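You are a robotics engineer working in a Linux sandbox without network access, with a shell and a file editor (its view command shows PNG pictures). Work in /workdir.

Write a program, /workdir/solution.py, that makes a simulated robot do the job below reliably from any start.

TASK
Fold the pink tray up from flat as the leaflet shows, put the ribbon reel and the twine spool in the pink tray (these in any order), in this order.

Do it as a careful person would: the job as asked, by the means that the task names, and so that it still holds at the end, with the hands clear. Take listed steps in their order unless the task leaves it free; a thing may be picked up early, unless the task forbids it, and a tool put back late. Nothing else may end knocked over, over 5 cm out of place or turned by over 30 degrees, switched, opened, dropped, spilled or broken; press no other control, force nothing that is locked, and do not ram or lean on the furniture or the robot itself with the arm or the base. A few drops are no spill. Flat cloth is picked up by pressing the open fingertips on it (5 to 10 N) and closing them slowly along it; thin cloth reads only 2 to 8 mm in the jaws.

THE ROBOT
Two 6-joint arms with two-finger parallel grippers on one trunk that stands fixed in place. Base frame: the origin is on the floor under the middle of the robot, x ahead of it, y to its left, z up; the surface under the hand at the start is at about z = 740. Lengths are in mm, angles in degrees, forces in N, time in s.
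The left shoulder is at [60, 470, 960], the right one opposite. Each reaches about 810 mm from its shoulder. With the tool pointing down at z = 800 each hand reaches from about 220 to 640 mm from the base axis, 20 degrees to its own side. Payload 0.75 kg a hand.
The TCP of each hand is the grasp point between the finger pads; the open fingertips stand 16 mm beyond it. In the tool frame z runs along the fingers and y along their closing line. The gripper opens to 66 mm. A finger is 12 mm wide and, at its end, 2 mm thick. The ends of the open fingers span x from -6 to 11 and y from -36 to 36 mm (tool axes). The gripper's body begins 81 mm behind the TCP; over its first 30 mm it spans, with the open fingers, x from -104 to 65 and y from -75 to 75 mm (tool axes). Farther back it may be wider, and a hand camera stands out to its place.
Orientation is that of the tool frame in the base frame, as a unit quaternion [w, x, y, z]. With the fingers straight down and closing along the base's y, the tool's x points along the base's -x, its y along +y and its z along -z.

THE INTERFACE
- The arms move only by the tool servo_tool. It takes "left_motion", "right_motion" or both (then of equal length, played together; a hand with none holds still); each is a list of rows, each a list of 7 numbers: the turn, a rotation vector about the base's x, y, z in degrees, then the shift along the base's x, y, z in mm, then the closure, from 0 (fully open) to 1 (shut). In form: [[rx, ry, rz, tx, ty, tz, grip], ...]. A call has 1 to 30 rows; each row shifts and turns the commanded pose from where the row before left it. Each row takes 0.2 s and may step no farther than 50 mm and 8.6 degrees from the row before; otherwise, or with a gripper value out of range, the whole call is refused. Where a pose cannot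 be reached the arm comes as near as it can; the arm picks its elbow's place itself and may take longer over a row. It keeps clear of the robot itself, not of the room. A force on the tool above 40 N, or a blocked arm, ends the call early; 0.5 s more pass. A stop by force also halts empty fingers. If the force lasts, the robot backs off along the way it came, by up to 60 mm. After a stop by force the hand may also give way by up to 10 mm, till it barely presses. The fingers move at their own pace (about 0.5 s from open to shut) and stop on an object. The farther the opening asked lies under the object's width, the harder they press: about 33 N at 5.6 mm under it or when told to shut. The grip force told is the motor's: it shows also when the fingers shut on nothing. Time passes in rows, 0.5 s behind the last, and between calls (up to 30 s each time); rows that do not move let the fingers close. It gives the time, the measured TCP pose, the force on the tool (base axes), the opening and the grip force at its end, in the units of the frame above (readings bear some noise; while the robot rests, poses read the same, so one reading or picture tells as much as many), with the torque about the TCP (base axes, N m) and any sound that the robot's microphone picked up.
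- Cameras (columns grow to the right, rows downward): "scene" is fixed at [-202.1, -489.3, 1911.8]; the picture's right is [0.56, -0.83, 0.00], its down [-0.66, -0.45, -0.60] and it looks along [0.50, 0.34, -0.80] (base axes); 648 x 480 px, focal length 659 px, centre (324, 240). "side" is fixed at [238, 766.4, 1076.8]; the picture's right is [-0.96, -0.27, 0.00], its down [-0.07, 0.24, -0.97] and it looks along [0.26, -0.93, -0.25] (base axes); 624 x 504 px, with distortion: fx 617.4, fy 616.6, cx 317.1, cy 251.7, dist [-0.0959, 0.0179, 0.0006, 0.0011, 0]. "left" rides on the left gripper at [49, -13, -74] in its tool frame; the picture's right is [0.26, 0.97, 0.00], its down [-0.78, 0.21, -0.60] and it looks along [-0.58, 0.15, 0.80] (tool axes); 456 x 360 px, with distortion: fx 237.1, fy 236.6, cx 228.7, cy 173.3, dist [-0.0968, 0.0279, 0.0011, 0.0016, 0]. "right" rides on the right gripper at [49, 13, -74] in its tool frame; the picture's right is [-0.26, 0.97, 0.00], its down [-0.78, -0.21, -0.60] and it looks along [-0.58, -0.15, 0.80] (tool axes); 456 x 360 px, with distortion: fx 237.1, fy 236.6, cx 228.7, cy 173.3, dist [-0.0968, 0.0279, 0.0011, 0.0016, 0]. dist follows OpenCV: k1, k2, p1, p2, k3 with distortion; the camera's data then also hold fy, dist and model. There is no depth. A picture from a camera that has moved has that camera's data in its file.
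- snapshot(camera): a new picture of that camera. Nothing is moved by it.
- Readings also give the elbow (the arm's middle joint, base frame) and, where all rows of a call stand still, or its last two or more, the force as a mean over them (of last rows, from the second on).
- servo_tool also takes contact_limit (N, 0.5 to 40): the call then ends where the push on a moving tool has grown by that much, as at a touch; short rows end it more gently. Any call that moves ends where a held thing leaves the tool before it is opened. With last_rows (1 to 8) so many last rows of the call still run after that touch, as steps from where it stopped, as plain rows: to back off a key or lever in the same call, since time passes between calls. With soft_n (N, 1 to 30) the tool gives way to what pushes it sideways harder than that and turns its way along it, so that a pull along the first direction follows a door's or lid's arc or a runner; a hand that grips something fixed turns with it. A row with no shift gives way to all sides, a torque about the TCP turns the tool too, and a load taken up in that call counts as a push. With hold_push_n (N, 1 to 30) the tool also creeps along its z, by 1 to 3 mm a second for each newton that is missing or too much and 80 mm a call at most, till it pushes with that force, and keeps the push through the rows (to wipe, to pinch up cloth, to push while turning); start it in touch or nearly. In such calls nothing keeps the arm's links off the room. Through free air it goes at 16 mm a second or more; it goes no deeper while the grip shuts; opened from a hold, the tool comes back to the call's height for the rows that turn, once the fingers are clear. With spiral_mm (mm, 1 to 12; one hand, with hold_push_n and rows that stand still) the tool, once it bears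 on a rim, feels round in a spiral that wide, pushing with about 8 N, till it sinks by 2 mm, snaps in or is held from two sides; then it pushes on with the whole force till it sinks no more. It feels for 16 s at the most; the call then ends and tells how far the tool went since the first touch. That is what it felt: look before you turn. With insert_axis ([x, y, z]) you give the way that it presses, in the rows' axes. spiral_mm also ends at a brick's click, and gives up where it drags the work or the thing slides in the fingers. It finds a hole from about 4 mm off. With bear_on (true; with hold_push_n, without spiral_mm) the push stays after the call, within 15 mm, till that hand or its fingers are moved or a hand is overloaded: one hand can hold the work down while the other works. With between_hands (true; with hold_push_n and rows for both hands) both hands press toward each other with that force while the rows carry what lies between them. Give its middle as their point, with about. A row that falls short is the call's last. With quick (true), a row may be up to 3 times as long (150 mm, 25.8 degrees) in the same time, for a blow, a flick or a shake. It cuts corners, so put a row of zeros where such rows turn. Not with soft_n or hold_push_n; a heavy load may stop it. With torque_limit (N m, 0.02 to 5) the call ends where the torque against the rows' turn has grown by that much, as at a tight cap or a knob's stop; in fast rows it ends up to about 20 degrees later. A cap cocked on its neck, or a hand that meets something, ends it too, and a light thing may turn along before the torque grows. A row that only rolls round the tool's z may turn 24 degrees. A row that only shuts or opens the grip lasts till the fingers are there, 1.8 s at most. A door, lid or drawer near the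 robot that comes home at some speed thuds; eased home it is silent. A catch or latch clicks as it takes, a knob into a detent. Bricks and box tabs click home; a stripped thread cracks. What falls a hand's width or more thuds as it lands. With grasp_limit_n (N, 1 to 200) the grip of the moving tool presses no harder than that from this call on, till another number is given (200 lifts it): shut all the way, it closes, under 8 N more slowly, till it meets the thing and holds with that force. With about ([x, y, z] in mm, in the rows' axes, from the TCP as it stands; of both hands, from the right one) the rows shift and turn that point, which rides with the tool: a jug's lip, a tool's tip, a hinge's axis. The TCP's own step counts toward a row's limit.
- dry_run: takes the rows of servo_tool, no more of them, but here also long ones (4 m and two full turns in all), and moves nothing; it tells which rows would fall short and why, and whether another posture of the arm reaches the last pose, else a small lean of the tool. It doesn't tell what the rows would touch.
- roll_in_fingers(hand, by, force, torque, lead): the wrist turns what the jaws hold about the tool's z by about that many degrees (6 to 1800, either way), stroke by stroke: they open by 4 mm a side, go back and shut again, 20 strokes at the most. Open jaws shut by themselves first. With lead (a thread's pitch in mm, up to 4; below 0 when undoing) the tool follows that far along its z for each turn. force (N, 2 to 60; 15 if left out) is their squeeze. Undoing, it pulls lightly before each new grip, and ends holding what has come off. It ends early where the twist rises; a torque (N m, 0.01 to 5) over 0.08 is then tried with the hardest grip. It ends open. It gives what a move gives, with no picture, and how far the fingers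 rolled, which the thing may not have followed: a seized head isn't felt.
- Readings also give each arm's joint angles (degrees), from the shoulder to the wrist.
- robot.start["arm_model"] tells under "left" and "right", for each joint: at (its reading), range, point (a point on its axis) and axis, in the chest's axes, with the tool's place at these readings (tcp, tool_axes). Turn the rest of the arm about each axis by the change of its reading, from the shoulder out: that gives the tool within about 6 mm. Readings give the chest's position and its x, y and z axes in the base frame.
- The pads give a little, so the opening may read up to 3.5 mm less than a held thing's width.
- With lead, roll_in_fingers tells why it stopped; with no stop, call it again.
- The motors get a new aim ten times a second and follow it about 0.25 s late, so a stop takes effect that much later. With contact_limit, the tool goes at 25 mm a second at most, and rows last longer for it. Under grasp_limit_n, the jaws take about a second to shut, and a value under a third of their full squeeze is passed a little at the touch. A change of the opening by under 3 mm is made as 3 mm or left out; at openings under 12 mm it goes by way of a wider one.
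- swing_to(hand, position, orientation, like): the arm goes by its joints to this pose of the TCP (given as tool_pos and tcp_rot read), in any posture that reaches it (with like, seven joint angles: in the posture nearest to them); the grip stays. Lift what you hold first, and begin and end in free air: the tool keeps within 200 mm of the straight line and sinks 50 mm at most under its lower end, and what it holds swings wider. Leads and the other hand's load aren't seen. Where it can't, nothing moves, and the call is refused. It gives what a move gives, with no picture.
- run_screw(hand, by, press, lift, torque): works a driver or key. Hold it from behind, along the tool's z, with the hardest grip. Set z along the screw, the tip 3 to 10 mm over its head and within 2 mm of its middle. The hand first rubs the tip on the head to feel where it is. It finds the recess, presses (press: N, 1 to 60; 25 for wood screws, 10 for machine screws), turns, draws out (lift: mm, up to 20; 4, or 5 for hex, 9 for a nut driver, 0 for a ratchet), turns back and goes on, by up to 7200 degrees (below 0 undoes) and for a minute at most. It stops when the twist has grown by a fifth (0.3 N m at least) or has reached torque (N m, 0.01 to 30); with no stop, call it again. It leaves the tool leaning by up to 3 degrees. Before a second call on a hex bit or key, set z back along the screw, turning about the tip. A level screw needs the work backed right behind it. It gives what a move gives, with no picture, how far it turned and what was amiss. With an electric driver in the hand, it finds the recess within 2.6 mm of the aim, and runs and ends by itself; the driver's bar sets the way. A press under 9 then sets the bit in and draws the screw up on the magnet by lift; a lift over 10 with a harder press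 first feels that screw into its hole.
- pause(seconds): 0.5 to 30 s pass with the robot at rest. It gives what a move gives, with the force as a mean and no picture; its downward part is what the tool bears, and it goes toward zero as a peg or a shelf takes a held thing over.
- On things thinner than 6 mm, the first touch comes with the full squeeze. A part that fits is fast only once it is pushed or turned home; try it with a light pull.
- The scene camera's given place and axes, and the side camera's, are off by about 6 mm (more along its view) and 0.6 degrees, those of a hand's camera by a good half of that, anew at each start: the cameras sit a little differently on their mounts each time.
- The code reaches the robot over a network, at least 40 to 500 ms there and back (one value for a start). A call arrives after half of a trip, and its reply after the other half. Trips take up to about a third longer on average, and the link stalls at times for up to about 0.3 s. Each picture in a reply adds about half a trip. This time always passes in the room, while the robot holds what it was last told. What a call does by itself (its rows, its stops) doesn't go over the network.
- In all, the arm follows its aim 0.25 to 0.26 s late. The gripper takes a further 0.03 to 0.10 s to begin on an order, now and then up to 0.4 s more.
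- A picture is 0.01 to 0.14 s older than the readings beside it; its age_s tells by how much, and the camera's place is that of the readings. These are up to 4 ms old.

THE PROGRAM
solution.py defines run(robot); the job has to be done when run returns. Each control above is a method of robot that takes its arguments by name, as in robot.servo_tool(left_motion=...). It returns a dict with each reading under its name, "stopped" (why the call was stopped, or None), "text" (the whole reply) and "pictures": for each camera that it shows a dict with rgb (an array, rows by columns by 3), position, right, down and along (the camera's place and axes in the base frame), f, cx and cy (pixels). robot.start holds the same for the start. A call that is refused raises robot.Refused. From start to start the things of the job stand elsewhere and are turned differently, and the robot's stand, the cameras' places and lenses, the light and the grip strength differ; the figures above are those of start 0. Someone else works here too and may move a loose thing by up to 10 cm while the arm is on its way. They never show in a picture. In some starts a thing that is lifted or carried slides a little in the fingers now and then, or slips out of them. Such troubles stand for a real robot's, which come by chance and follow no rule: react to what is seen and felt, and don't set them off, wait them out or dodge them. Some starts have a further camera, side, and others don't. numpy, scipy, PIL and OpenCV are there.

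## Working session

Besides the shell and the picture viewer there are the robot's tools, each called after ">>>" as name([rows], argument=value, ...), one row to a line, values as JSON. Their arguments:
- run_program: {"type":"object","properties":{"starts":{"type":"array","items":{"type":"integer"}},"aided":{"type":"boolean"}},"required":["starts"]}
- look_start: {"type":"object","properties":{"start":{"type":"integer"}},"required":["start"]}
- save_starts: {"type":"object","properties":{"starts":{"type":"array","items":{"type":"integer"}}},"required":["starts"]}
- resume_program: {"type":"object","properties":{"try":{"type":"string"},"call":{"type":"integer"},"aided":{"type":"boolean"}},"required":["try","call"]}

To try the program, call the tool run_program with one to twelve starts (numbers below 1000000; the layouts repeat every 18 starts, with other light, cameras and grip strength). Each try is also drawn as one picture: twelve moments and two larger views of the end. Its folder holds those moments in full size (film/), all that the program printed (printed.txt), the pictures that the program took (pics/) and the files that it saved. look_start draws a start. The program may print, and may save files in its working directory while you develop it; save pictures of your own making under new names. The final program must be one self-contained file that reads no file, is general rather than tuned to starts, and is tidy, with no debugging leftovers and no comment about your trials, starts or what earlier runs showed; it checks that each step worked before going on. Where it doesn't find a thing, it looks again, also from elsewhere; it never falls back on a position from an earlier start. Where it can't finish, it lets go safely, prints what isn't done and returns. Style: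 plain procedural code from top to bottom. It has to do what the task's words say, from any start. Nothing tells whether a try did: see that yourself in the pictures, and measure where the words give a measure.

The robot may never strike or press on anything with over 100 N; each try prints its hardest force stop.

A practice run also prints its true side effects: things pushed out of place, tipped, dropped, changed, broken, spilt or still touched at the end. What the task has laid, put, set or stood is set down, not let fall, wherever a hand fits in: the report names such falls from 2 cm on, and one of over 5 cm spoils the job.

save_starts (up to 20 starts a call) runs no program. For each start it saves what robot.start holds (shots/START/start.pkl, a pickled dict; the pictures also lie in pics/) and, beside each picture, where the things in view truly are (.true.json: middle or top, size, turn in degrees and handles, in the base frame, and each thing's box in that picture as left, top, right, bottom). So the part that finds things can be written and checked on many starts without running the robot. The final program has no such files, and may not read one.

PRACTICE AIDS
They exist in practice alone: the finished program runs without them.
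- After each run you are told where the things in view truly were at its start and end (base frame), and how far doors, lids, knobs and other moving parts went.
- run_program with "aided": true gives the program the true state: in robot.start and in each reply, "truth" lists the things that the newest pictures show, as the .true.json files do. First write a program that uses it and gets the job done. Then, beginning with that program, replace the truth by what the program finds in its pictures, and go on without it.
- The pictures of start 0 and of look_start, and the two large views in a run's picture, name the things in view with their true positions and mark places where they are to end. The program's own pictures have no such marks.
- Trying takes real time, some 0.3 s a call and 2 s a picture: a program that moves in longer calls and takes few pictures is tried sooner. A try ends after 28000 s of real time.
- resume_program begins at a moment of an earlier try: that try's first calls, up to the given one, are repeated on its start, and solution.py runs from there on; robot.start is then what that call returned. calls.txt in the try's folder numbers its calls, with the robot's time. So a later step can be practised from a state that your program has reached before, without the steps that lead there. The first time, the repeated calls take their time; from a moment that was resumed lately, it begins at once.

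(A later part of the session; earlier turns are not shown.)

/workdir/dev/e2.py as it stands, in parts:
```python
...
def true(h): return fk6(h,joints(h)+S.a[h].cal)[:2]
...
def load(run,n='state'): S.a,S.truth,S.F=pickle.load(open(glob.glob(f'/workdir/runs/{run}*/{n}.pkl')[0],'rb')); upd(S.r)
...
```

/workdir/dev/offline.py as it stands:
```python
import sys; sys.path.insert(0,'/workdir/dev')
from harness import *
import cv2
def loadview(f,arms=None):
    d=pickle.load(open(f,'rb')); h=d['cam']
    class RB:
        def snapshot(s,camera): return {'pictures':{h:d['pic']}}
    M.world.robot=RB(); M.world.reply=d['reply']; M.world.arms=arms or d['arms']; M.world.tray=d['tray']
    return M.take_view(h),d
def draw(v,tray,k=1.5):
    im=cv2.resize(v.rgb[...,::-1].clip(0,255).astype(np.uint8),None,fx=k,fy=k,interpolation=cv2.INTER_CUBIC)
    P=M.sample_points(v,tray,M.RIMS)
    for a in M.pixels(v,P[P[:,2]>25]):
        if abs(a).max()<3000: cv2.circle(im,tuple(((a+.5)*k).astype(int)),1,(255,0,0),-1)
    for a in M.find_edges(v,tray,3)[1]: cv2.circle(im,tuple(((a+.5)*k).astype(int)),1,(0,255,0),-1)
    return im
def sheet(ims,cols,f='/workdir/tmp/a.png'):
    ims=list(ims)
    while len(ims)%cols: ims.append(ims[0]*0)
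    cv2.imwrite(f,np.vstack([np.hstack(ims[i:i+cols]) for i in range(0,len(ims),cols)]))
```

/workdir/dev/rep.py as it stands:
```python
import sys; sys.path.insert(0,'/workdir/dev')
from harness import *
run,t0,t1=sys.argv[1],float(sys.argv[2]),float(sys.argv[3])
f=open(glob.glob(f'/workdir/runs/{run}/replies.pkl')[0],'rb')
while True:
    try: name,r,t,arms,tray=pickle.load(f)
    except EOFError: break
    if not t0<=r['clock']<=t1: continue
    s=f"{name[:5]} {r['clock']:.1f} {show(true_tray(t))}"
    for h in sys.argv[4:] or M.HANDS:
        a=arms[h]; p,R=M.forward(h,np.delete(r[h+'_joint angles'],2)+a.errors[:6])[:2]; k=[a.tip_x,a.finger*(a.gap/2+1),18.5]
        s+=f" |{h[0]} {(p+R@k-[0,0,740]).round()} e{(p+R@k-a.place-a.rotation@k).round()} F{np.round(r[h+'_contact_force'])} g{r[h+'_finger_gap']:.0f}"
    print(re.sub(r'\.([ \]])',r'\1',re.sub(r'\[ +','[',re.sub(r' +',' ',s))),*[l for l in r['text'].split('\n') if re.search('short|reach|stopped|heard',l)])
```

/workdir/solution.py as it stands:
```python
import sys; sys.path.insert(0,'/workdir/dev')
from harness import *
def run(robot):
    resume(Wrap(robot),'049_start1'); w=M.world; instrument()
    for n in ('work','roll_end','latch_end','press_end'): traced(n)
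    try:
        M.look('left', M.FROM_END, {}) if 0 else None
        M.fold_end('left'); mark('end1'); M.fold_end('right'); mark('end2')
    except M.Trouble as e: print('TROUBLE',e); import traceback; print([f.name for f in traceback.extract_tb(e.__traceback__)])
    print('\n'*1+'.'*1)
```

>>> resume_program(try="049_start1", call=240, aided=true)

```text
start 1: the program ran to its end; ended at 700 s after 90 calls; force stops 0; side effects: none; picture: runs/050_start1/film.png
truly, at the start (base frame, mm): pink tray middle [480.0, -112.0, 741.0], turned -97.0 degrees; ribbon reel middle [473.0, 233.0, 750.0], turned -115.0 degrees; pink tray inside top [484.0, -112.0, 743.0], turned -97.0 degrees; twine spool middle [505.0, -408.0, 755.0], turned 74.0 degrees; pink tray left front ear middle [403.0, 33.0, 741.0], turned to 0.0 degrees (shut 90.0, open 0.0); pink tray left wall top middle [501.0, 57.0, 741.0], turned to 0.0 degrees (shut 90.0, open 0.0); pink tray left inner wall middle [505.0, 88.0, 741.0], turned to 0.0 degrees (shut 90.0, open 0.0); pink tray left outer wall middle [497.0, 25.0, 741.0], turned to 0.0 degrees (shut 90.0, open 0.0); pink tray front wall middle [385.0, -100.0, 741.0], turned to 0.0 degrees (shut 90.0, open 0.0); pink tray right front ear middle [370.0, -234.0, 741.0], turned to 0.0 degrees (shut 90.0, open 0.0); pink tray right inner wall middle [456.0, -312.0, 741.0], turned to 0.0 degrees (shut 90.0, open 0.0); pink tray right wall top middle [459.0, -280.0, 741.0], turned to 0.0 degrees (shut 90.0, open 0.0); pink tray right outer wall middle [463.0, -248.0, 741.0], turned to 0.0 degrees (shut 90.0, open 0.0); pink tray right back ear middle [557.0, -257.0, 741.0], turned to 0.0 degrees (shut 90.0, open 0.0);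 pink tray left back ear middle [591.0, 10.0, 741.0], turned to 0.0 degrees (shut 90.0, open 0.0); pink tray back wall middle [575.0, -124.0, 741.0], turned to 0.0 degrees (shut 90.0, open 0.0)
truly, at the end (base frame, mm): pink tray middle [349.0, -12.0, 741.0], turned -91.0 degrees; ribbon reel middle [473.0, 233.0, 750.0], turned -115.0 degrees; pink tray inside top [353.0, -12.0, 743.0], turned -91.0 degrees; twine spool middle [505.0, -408.0, 755.0], turned 74.0 degrees; pink tray right wall top middle [348.0, -117.0, 800.0], turned to 85.1 degrees (shut 90.0, open 0.0); pink tray left wall top middle [350.0, 93.0, 800.0], turned to 85.3 degrees (shut 90.0, open 0.0); pink tray right outer wall middle [348.0, -121.0, 771.0], turned to 89.5 degrees (shut 90.0, open 0.0); pink tray right inner wall middle [348.0, -113.0, 772.0], turned to 94.1 degrees (shut 90.0, open 0.0); pink tray left outer wall middle [350.0, 97.0, 771.0], turned to 89.5 degrees (shut 90.0, open 0.0); pink tray right back ear middle [385.0, -118.0, 770.0], turned to 89.6 degrees (shut 90.0, open 0.0); pink tray right front ear middle [311.0, -117.0, 770.0], turned to 89.6 degrees (shut 90.0, open 0.0); pink tray left inner wall middle [350.0, 89.0, 772.0], turned to 93.9 degrees (shut 90.0, open 0.0); pink tray left back ear middle [387.0, 93.0, 770.0], turned to 89.6 degrees (shut 90.0, open 0.0); pink tray left front ear middle [313.0, 94.0, 770.0], turned to 89.6 degrees (shut 90.0, open 0.0); pink tray back wall middle [416.0, -13.0, 771.0], turned to 89.4 degrees (shut 90.0, open 0.0); pink tray front wall middle [282.0, -11.0, 771.0], turned to 89.4 degrees (shut 90.0, open 0.0)
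truly, parts that move: pink tray left front ear turns from 90 (shut) to 0 (open) degrees: 0 at the start, -50.8 to 148.2 on the way, 89.6 at the end; pink tray left wall top turns from 90 (shut) to 0 (open) degrees: 0 at the start, -0.2 to 97.9 on the way, 85.3 at the end; pink tray left inner wall turns from 90 (shut) to 0 (open) degrees: 0 at the start, 0 to 110.7 on the way, 93.9 at the end; pink tray left outer wall turns from 90 (shut) to 0 (open) degrees: 0 at the start, 0 to 91.9 on the way, 89.5 at the end; pink tray front wall turns from 90 (shut) to 0 (open) degrees: 0 at the start, 0 to 152.5 on the way, 89.4 at the end; pink tray right front ear turns from 90 (shut) to 0 (open) degrees: 0 at the start, -50.8 to 148.3 on the way, 89.6 at the end; pink tray right inner wall turns from 90 (shut) to 0 (open) degrees: 0 at the start, 0 to 110.4 on the way, 94.1 at the end; pink tray right wall top turns from 90 (shut) to 0 (open) degrees: 0 at the start, -0.3 to 100 on the way, 85.1 at the end
nd1 t612.0 real660
 look v5 t616 m0.83 z0.4  x=349/350 y=-12/-15 yaw=0/0 | iL=94 tL=85 efL=90 enL=90 oL=90 efR=90 enR=88 wf=88 wn=88
 look v6 t628 m0.94 z0.7  x=349/350 y=-12/-15 yaw=0/0 oR=-0/0 tR=-1/0 | iL=94 tL=85 efL=90 enL=90 oL=90 efR=90 enR=88 wf=88 wn=88
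 work t636 x=349 y=-14 yaw=-1 iL=94 tL=85 tR=1 efL=90 enL=90 oL=90 efR=90 enR=88 oR=2 wf=88 wn=88 |r [-14 230 6] e[-2 -0 -1] F[-1 8 -6] g66
 work t638 x=349 y=-14 iL=94 tL=85 tR=1 efL=90 enL=90 oL=90 efR=90 enR=88 oR=1 wf=88 wn=88 |r [-12 235 8] e[-0 -1 1] F[5 -5 -4] g66
 work t647 x=349 y=-13 yaw=-1 iL=94 iR=12 tL=85 tR=13 efL=90 enL=90 oL=90 efR=90 enR=88 oR=26 wf=88 wn=88 |r [-16 192 52] e[-4 2 -6] F[-5 8 2] g66
 work t650 x=349 y=-13 yaw=-1 iL=94 iR=7 tL=85 tR=8 efL=90 enL=90 oL=90 efR=90 enR=88 oR=34 wf=88 wn=88 |r [-15 199 78] e[-3 1 -2] F[-0 -0 -5] g66
 look v7 t652 m0.91 z0.2  x=348/349 y=-12/-13 yaw=-0/-1 oR=9/9 tR=-1/-0 | iL=94 tL=85 efL=90 enL=90 oL=90 efR=90 enR=88 wf=88 wn=88
 work t665 x=349 y=-12 yaw=-1 iL=94 iR=13 tL=85 tR=43 efL=90 enL=90 oL=90 efR=90 enR=90 oR=90 wf=88 wn=88 |r [-9 80 82] e[3 5 -1] F[-6 10 2] g58
 work t668 x=349 y=-12 yaw=-1 iL=94 iR=13 tL=85 tR=100 efL=90 enL=90 oL=90 efR=90 enR=90 oR=90 wf=88 wn=88 |r [-9 65 45] e[3 0 2] F[-4 9 5] g45
 work t670 x=349 y=-12 yaw=-1 iL=94 iR=33 tL=85 tR=100 efL=90 enL=90 oL=90 efR=90 enR=90 oR=90 wf=88 wn=88 |r [-9 72 34] e[3 -3 3] F[-3 8 5] g42
 work t671 x=349 y=-12 yaw=-1 iL=94 iR=44 tL=85 tR=100 efL=90 enL=90 oL=90 efR=90 enR=90 oR=90 wf=88 wn=88 |r [-9 79 32] e[3 -6 6] F[4 -9 -0] g37
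 work t672 x=349 y=-12 yaw=-1 iL=94 iR=58 tL=85 tR=100 efL=90 enL=90 oL=90 efR=90 enR=90 oR=90 wf=88 wn=88 |r [-10 86 29] e[2 -6 7] F[3 -9 1] g29
 work t674 x=349 y=-13 yaw=-1 iL=94 iR=70 tL=85 tR=91 efL=90 enL=90 oL=90 efR=90 enR=90 oR=90 wf=88 wn=88 |r [-10 89 31] e[2 -11 10] F[2 -7 3] g25
 roll_end t676 x=349 y=-12 yaw=-1 iL=94 iR=110 tL=85 tR=70 efL=90 enL=90 oL=90 efR=90 enR=90 oR=90 wf=88 wn=88 |r [-11 105 35] e[1 -5 10] F[-3 3 10] g14
  heard click, click
 latch_end t681 x=349 y=-12 yaw=-1 iL=94 iR=99 tL=85 tR=80 efL=90 enL=90 oL=90 efR=90 enR=90 oR=90 wf=89 wn=89 |r [-10 69 85] e[2 -0 1] F[0 1 -4] g36
latch click, click
 press_end t690 x=349 y=-12 yaw=-1 iL=94 iR=94 tL=85 tR=85 efL=90 enL=90 oL=90 efR=90 enR=90 oR=90 wf=89 wn=89 |r [1 101 112] e[1 -2 1] F[-1 -0 -4] g0
press 
 look v8 t693 m0.70 z0.3  x=348/349 y=-13/-12 yaw=-0/-1 oR=89/90 | iL=94 iR=94 tL=85 tR=85 efL=90 enL=90 oL=90 efR=90 enR=90 wf=89 wn=89
MARK end2 t699.9 real776

.
```

View /workdir/runs/050_start1/film.png

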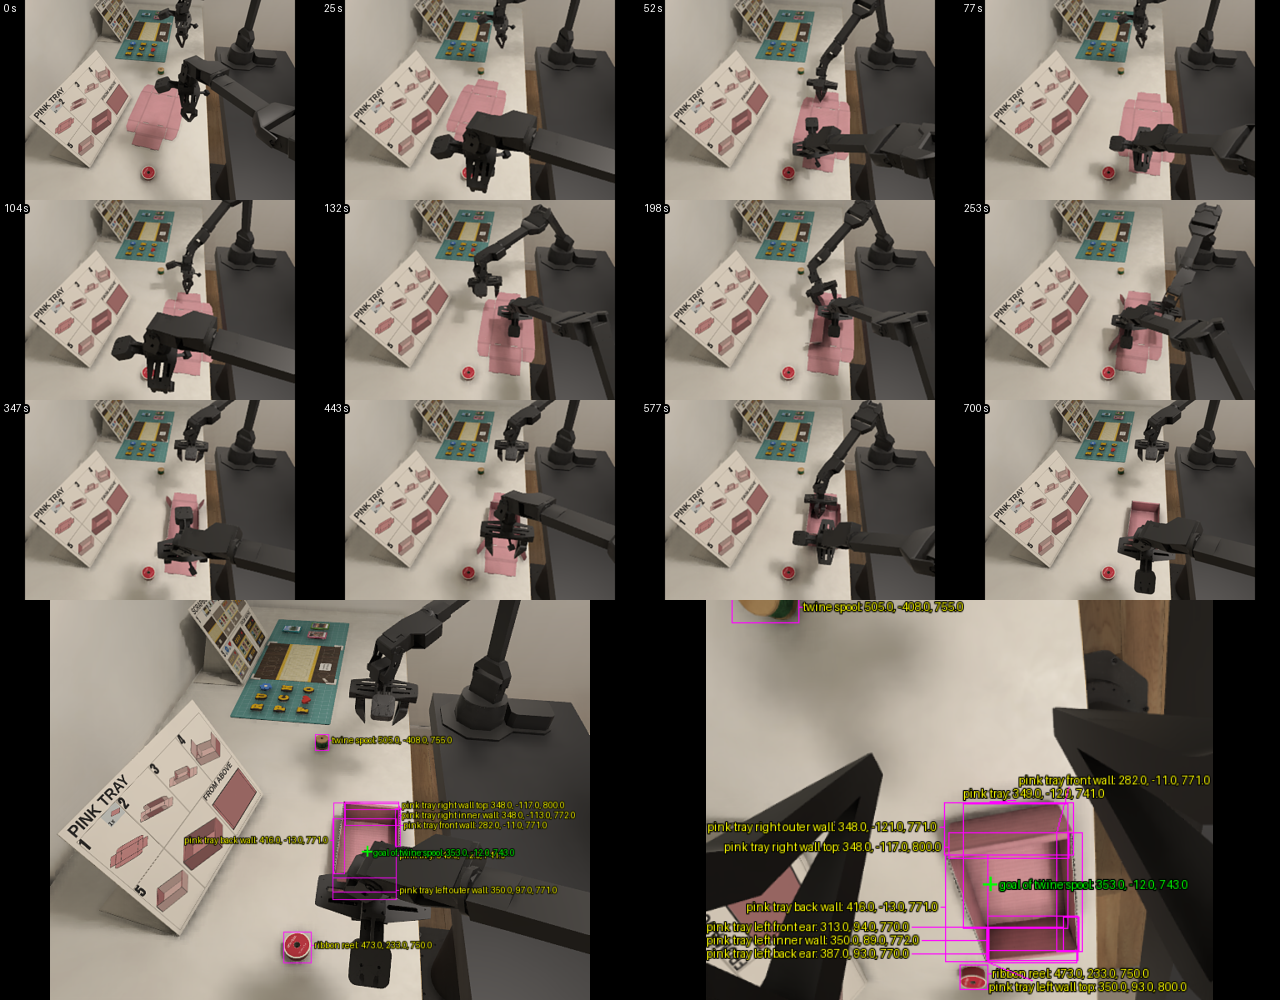

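```bash
cd /workdir; head -30 runs/050_start1/printed.txt; ls runs/050_start1 runs/050_start1/film
```

```text
resumed ears 531.6 531.6
 look v1 t533 m0.87 z-1.1  x=350/350 y=-12/-13 yaw=-0/0 | efL=90 enL=87 efR=90 enR=88 wf=81 wn=84
 look v2 t543 m0.88 z0.3  x=350/350 y=-12/-13 yaw=-0/0 oL=0/0 tL=-1/-0 | efL=90 enL=87 efR=90 enR=88 wf=81 wn=84
 work t550 x=350 y=-14 efL=90 enL=87 oL=2 efR=90 enR=88 wf=81 wn=84 |l [-12 230 5] e[0 -0 -2] F[1 6 -6] g66
 work t551 x=350 y=-14 efL=90 enL=87 oL=1 efR=90 enR=88 wf=81 wn=84 |l [-12 237 7] e[0 0 -0] F[5 -4 -5] g65
 work t561 x=349 y=-14 iL=10 tL=11 efL=90 enL=87 oL=28 efR=90 enR=88 wf=81 wn=84 |l [-14 192 52] e[-2 2 -6] F[-5 8 4] g66
 work t563 x=349 y=-14 iL=7 tL=8 efL=90 enL=87 oL=34 efR=90 enR=88 wf=81 wn=84 |l [-13 200 78] e[-1 2 -2] F[3 -2 -6] g65
 look v3 t565 m0.89 z-0.3  x=348/349 y=-12/-14 yaw=0/0 oL=10/10 tL=-1/-0 | efL=90 enL=87 efR=90 enR=88 wf=81 wn=84
 work t579 x=350 y=-14 iL=13 tL=40 efL=101 enL=106 oL=92 efR=90 enR=88 wf=81 wn=84 |l [-8 78 83] e[4 4 -0] F[-5 10 3] g58
 work t582 x=350 y=-14 iL=43 tL=69 efL=98 enL=101 oL=91 efR=90 enR=88 wf=82 wn=84 |l [-7 63 50] e[5 -2 6] F[-3 7 6] g44
 work t583 x=350 y=-14 iL=53 tL=81 efL=92 enL=90 oL=90 efR=90 enR=88 wf=84 wn=84 |l [-8 72 36] e[4 -3 5] F[-1 7 4] g41
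 work t584 x=350 y=-14 iL=54 tL=89 efL=89 enL=89 oL=88 efR=90 enR=88 wf=85 wn=85 |l [-8 79 34] e[4 -5 9] F[3 -5 0] g36
 work t585 x=350 y=-14 iL=61 tL=98 efL=90 enL=90 oL=90 efR=90 enR=88 wf=86 wn=86 |l [-9 87 30] e[3 -5 8] F[4 -10 2] g27
 work t586 x=350 y=-14 iL=73 tL=90 efL=90 enL=90 oL=89 efR=90 enR=88 wf=86 wn=86 |l [-9 91 32] e[3 -9 11] F[1 -2 1] g24
 roll_end t588 x=350 y=-14 iL=111 tL=69 efL=90 enL=90 oL=90 efR=90 enR=88 wf=86 wn=86 |l [-10 106 36] e[2 -5 12] F[-5 8 9] g14
  heard click, click
 latch_end t593 x=350 y=-14 iL=100 tL=80 efL=90 enL=90 oL=90 efR=90 enR=88 wf=88 wn=88 |l [-11 69 86] e[0 0 1] F[1 -1 -3] g36
latch click, click
 press_end t602 x=350 y=-15 iL=94 tL=85 efL=90 enL=90 oL=90 efR=90 enR=88 wf=88 wn=88 |l [-0 100 112] e[-0 -3 1] F[-0 -1 -4] g0
press 
 look v4 t605 m0.84 z0.0  x=350/350 y=-12/-15 yaw=0/0 oL=89/90 | iL=94 tL=85 efL=90 enL=90 efR=90 enR=88 wf=88 wn=88
MARK end1 t612.0 real660
 look v5 t616 m0.83 z0.4  x=349/350 y=-12/-15 yaw=0/0 | iL=94 tL=85 efL=90 enL=90 oL=90 efR=90 enR=88 wf=88 wn=88
 look v6 t628 m0.94 z0.7  x=349/350 y=-12/-15 yaw=0/0 oR=-0/0 tR=-1/0 | iL=94 tL=85 efL=90 enL=90 oL=90 efR=90 enR=88 wf=88 wn=88
 work t636 x=349 y=-14 yaw=-1 iL=94 tL=85 tR=1 efL=90 enL=90 oL=90 efR=90 enR=88 oR=2 wf=88 wn=88 |r [-14 230 6] e[-2 -0 -1] F[-1 8 -6] g66
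 work t638 x=349 y=-14 iL=94 tL=85 tR=1 efL=90 enL=90 oL=90 efR=90 enR=88 oR=1 wf=88 wn=88 |r [-12 235 8] e[-0 -1 1] F[5 -5 -4] g66
 work t647 x=349 y=-13 yaw=-1 iL=94 iR=12 tL=85 tR=13 efL=90 enL=90 oL=90 efR=90 enR=88 oR=26 wf=88 wn=88 |r [-16 192 52] e[-4 2 -6] F[-5 8 2] g66
 work t650 x=349 y=-13 yaw=-1 iL=94 iR=7 tL=85 tR=8 efL=90 enL=90 oL=90 efR=90 enR=88 oR=34 wf=88 wn=88 |r [-15 199 78] e[-3 1 -2] F[-0 -0 -5] g66
 look v7 t652 m0.91 z0.2  x=348/349 y=-12/-13 yaw=-0/-1 oR=9/9 tR=-1/-0 | iL=94 tL=85 efL=90 enL=90 oL=90 efR=90 enR=88 wf=88 wn=88
 work t665 x=349 y=-12 yaw=-1 iL=94 iR=13 tL=85 tR=43 efL=90 enL=90 oL=90 efR=90 enR=90 oR=90 wf=88 wn=88 |r [-9 80 82] e[3 5 -1] F[-6 10 2] g58
runs/050_start1:
calls.txt
film
film.png
pics
printed.txt
replies.pkl
solution.py
states.pkl
v001.pkl
v002.pkl
v003.pkl
v004.pkl
v005.pkl
v006.pkl
v007.pkl
v008.pkl

runs/050_start1/film:
00_0s.png
01_25s.png
02_52s.png
03_77s.png
04_104s.png
05_132s.png
06_198s.png
07_253s.png
08_347s.png
09_443s.png
10_577s.png
11_700s.png
```

```bash
cd /workdir; for r in 040 041; do echo == $r; cat runs/$r*/solution.py; done; cat runs/041*/printed.txt; python3 dev/rep.py 050_start1 592 603 left
```

```text
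== 040
import sys; sys.path.insert(0,'/workdir/dev')
from fold import *
def run(robot):
    init(robot,9); load('038','c'); fix(); h='right'
    roll(h)
    go(right=[wp()]*3,grasp_limit_n=6); st('light',[h]); print(S.r['right_gripper_force'])
    for i in range(3):
        go(right=[wp(d=V(0,0,-4))]*1+[wp()]); st('down',[h])
    grip(h,.45); st('open',[h]); go(right=[wp(d=V(0,0,90))]); st('rolled',[]); snap('side')
== 041
import sys; sys.path.insert(0,'/workdir/dev')
from fold import *
def run(robot):
    resume(robot,'040'); fix(); h='right'
    go(right=[wp()],grasp_limit_n=200); grip(h,1); settip(h,4)
    R=T(90,0,0); R=R if abs(near(h,S.a[h].p,R,S.a[h].q)[5])<150 else R@Rz(180)
    go(right=[wp(W(0,-103,90),R),wp(W(0,-103,66))])
    for f in (0,5,10,15,20):
        go(right=[wp(W(0,-103,61),f=V(0,0,-f)),wp()],step=5); st(f'press{f}',[h])
    snap('side')
    go(right=[wp(f=Z3),wp(d=V(0,0,90))]); st('rolled',[]); snap('side','right')
press0 t396 @385,-24,741 y-94 Ri=99 Ro=90 Rt=80 eLf=-41 eLn=-23 eRf=90 eRn=90 f=88 n=88 |r [1 -102 63] e[0.6 0.6 2 ] F[-1 -0 1]
press5 t397 @385,-24,741 y-94 Ri=99 Ro=90 Rt=80 eLf=-41 eLn=-23 eRf=90 eRn=90 f=88 n=88 |r [1 -102 63] e[0.6 0.6 2 ] F[-1 -1 5]
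press10 t398 @385,-24,741 y-94 Ri=99 Ro=90 Rt=80 eLf=-41 eLn=-23 eRf=90 eRn=90 f=88 n=88 |r [1 -102 63] e[0.6 0.6 2 ] F[-1 0 11]
press15 t399 @385,-24,741 y-94 Ri=90 Ro=90 Rt=89 eLf=-41 eLn=-23 eRf=90 eRn=90 f=88 n=88 |r [1 -102 62] e[0.9 1.4 1.2] F[-2 -1 15]
press20 t400 @385,-24,741 y-94 Ri=89 Ro=90 Rt=90 eLf=-41 eLn=-23 eRf=90 eRn=90 f=88 n=88 |r [1 -102 62] e[0.7 1.2 1.2] F[-1 -3 21]
rolled t403 @385,-24,741 y-94 Ri=89 Ro=90 Rt=90 eLf=-41 eLn=-23 eRf=90 eRn=90 f=88 n=88
servo 592.7 x=350 y=-14 iL=100 tL=80 efL=90 enL=90 oL=90 efR=90 enR=88 wf=88 wn=88 |l [337 58 84] e[0 0 1] F[1 -1 -3] g36
servo 593.9 x=350 y=-14 iL=100 tL=80 efL=90 enL=90 oL=90 efR=90 enR=88 wf=88 wn=88 |l [337 75 91] e[2 -0 2] F[4 -6 0] g0
swing 596.0 x=350 y=-14 iL=100 tL=80 efL=90 enL=90 oL=90 efR=90 enR=88 wf=88 wn=88 |l [347 90 109] e[12 15 20] F[5 -8 -2] g0
servo 597.0 x=350 y=-14 iL=100 tL=80 efL=90 enL=90 oL=90 efR=90 enR=88 wf=88 wn=88 |l [348 90 70] e[-0 -1 0] F[0 0 3] g0
servo 599.8 x=350 y=-15 iL=94 tL=85 efL=90 enL=90 oL=90 efR=90 enR=88 wf=88 wn=88 |l [348 90 59] e[0 -1 0] F[0 -1 22] g0
servo 602.3 x=350 y=-15 iL=94 tL=85 efL=90 enL=90 oL=90 efR=90 enR=88 wf=88 wn=88 |l [347 88 110] e[-0 -3 1] F[0 -1 -4] g0
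```

```bash
cd /workdir; ls -d runs/04[2-9]* | tr '\n' ' '; ls shots | tr '\n' ' '; cat > /tmp/s.py <<'E'
import sys; sys.path.insert(0,'/workdir/dev')
from offline import *
ims=[]
for r in sorted(glob.glob('/workdir/runs/04[2359]_start*'))[:8]:
    for n in (1,2):
        try: v,d=loadview(f'{r}/v{n:03d}.pkl')
        except Exception as e: print(r,e); continue
        im=v.rgb[...,::-1].clip(0,255).astype(np.uint8).copy(); cv2.putText(im,r[-10:],(5,15),0,.5,(0,0,255)); ims.append(im)
sheet(ims,4)
E
python3 /tmp/s.py
```

```text
runs/042_start1 runs/042_start16 runs/042_start4 runs/042_start9 runs/043_start1 runs/043_start17 runs/043_start4 runs/043_start9 runs/044_start9 runs/045_start1 runs/045_start9 runs/046_start1 runs/047_start1 runs/048_start1 runs/049_start1 runs/049_start4 runs/049_start9 0 1 10 11 12 13 14 15 16 17 2 3 4 5 6 7 8 9 
```

View /workdir/tmp/a.png

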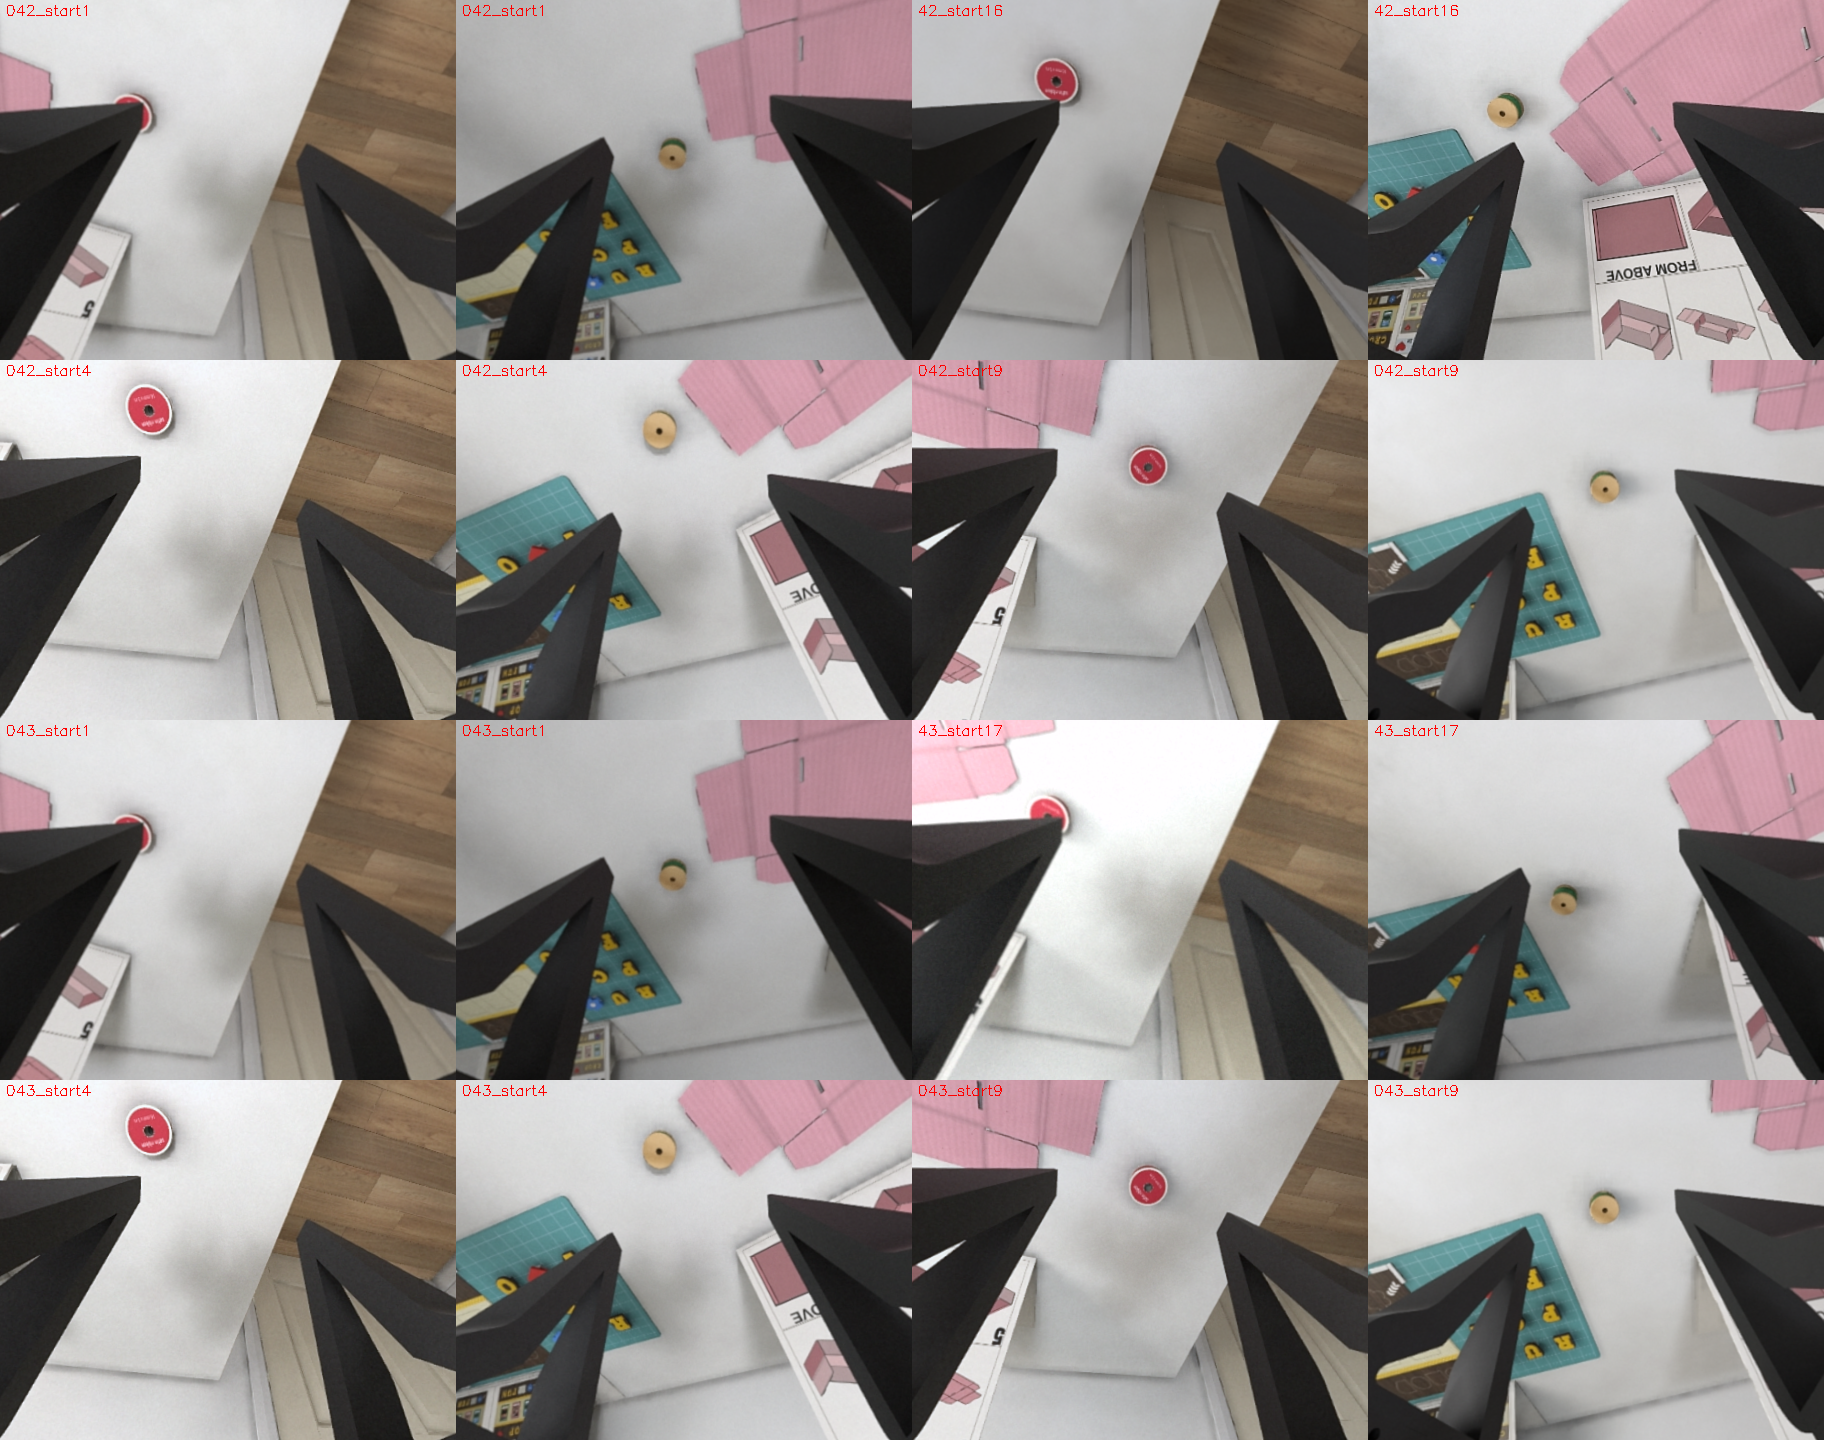

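```bash
cd /workdir; cat > /tmp/s.py <<'E'
import sys,json; sys.path.insert(0,'/workdir/dev')
from offline import *
for s in range(18):
    t={}
    for f in glob.glob(f'/workdir/shots/{s}/pics/*.true.json'):
        j=json.load(open(f)); j=j if isinstance(j,list) else j.get('things',j)
        for e in j: t[e['name']]=e
    o=f"{s:2d} tray {np.round(t['pink tray']['centre'][:2])} {t['pink tray']['yaw']:.0f}"
    for n,h in (('ribbon reel','left'),('twine spool','right')):
        p=np.array(t[n]['centre']); o+=f" | {p[:2].round()} d{np.linalg.norm(p[:2]-M.SHOULDER[h][:2]):.0f}"
    print(o)
print(t['ribbon reel'],t['twine spool'])
for r in sorted(glob.glob('/workdir/runs/04[23]_start*'))[1:7]:
    for n,name,H in ((1,'ribbon reel',20),(2,'twine spool',30)):
        v,d=loadview(f'{r}/v{n:03d}.pkl')
        m=((v.red>.7) if n==1 else (v.blue<-.25)&(v.red>.05)&(v.blue>-.9)).astype(np.uint8)
        k,l,stt,c=cv2.connectedComponentsWithStats(m)
        for i in range(1,k):
            if 250<stt[i,4]<2500 and .6<stt[i,2]/stt[i,3]<1.6: print(r[-8:],n,stt[i],'red',np.percentile(v.red[l==i],[10,50,90]).round(2).tolist(),'blue',np.percentile(v.blue[l==i],[10,50,90]).round(2).tolist(),np.median(v.rgb[l==i],0))
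E
python3 /tmp/s.py
```

```text
 0 tray [ 458. -121.] 73 | [494. 240.] d491 | [ 503. -481.] d443
 1 tray [ 480. -112.] -97 | [473. 233.] d476 | [ 505. -408.] d449
 2 tray [357.  17.] 66 | [393. 383.] d344 | [ 383. -289.] d370
 3 tray [402. -27.] -69 | [446. 265.] d437 | [ 444. -412.] d388
 4 tray [318. -91.] -68 | [405. 260.] d404 | [ 386. -366.] d342
 5 tray [410. -66.] -125 | [476. 237.] d477 | [ 511. -417.] d454
 6 tray [375. -11.] -115 | [388. 372.] d342 | [ 420. -331.] d386
 7 tray [421. -36.] -113 | [538. 351.] d493 | [ 472. -345.] d431
 8 tray [ 429. -105.] -60 | [548. 305.] d515 | [ 587. -405.] d531
 9 tray [352.  71.] -97 | [463. 372.] d415 | [ 458. -329.] d422
10 tray [371. -73.] -95 | [426. 382.] d376 | [ 479. -343.] d438
11 tray [ 477. -116.] -103 | [484. 250.] d478 | [ 469. -401.] d415
12 tray [377. -37.] -88 | [474. 338.] d435 | [ 550. -386.] d497
13 tray [335.  66.] -96 | [416. 378.] d368 | [ 423. -276.] d412
14 tray [319. -85.] -74 | [376. 326.] d347 | [ 388. -372.] d342
15 tray [458.  30.] 84 | [488. 401.] d434 | [ 502. -284.] d480
16 tray [ 433. -200.] -64 | [430. 251.] d430 | [ 428. -477.] d368
17 tray [384. -17.] -71 | [462. 222.] d472 | [ 535. -433.] d476
{'name': 'ribbon reel', 'centre': [462.0, 222.0, 750.0], 'size': [52.0, 52.0, 20.0], 'yaw': -104.0, 'tilt': 0, 'foot_top_z': [740.0, 760.0], 'box': [281, 143, 311, 178]} {'name': 'twine spool', 'centre': [535.0, -433.0, 755.0], 'size': [40.0, 40.0, 30.0], 'yaw': 68.0, 'tilt': 0, 'foot_top_z': [740.0, 770.0]}
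_start16 1 [126  62  37  38 915] red [0.78, 1.02, 1.12] blue [0.12, 0.19, 0.22] [161.2  52.   64.6]
_start16 2 [121  98  30  28 613] red [0.14, 0.17, 0.19] blue [-0.36, -0.3, -0.27] [194.4 163.7 120.4]
_start16 2 [  0 326  25  20 341] red [0.12, 0.16, 0.2] blue [-0.59, -0.44, -0.29] [84.3 69.7 41.8]
2_start4 1 [ 129   28   39   43 1091] red [0.78, 1.02, 1.08] blue [0.13, 0.19, 0.21] [208.9  70.7  86.7]
2_start4 2 [188  52  30  35 827] red [0.15, 0.17, 0.2] blue [-0.36, -0.3, -0.27] [200.7 168.5 122.9]
2_start4 2 [ 40 337  28  19 281] red [0.1, 0.16, 0.18] blue [-0.54, -0.43, -0.28] [105.9  89.3  53.1]
2_start9 1 [220  91  33  32 718] red [0.81, 1.07, 1.19] blue [0.13, 0.2, 0.25] [166.7  50.7  64.7]
2_start9 2 [224 115  26  27 557] red [0.15, 0.17, 0.2] blue [-0.39, -0.32, -0.28] [188.9 157.5 112. ]
3_start1 2 [204 146  25  23 474] red [0.14, 0.18, 0.22] blue [-0.38, -0.33, -0.29] [146.7 121.9  86.2]
_start17 2 [183 173  25  21 402] red [0.14, 0.18, 0.21] blue [-0.39, -0.34, -0.3] [151.1 126.1  88.7]
_start17 2 [ 33 325  27  18 307] red [0.1, 0.17, 0.2] blue [-0.59, -0.47, -0.3] [74.2 61.7 35.6]
3_start4 1 [ 129   29   39   43 1114] red [0.79, 1.02, 1.08] blue [0.13, 0.19, 0.21] [208.7  70.6  86.6]
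3_start4 2 [188  52  30  35 835] red [0.15, 0.17, 0.2] blue [-0.36, -0.3, -0.26] [201.2 169.  123.6]
3_start4 2 [ 39 337  29  21 290] red [0.09, 0.16, 0.19] blue [-0.54, -0.43, -0.28] [106.8  91.1  53.8]
```

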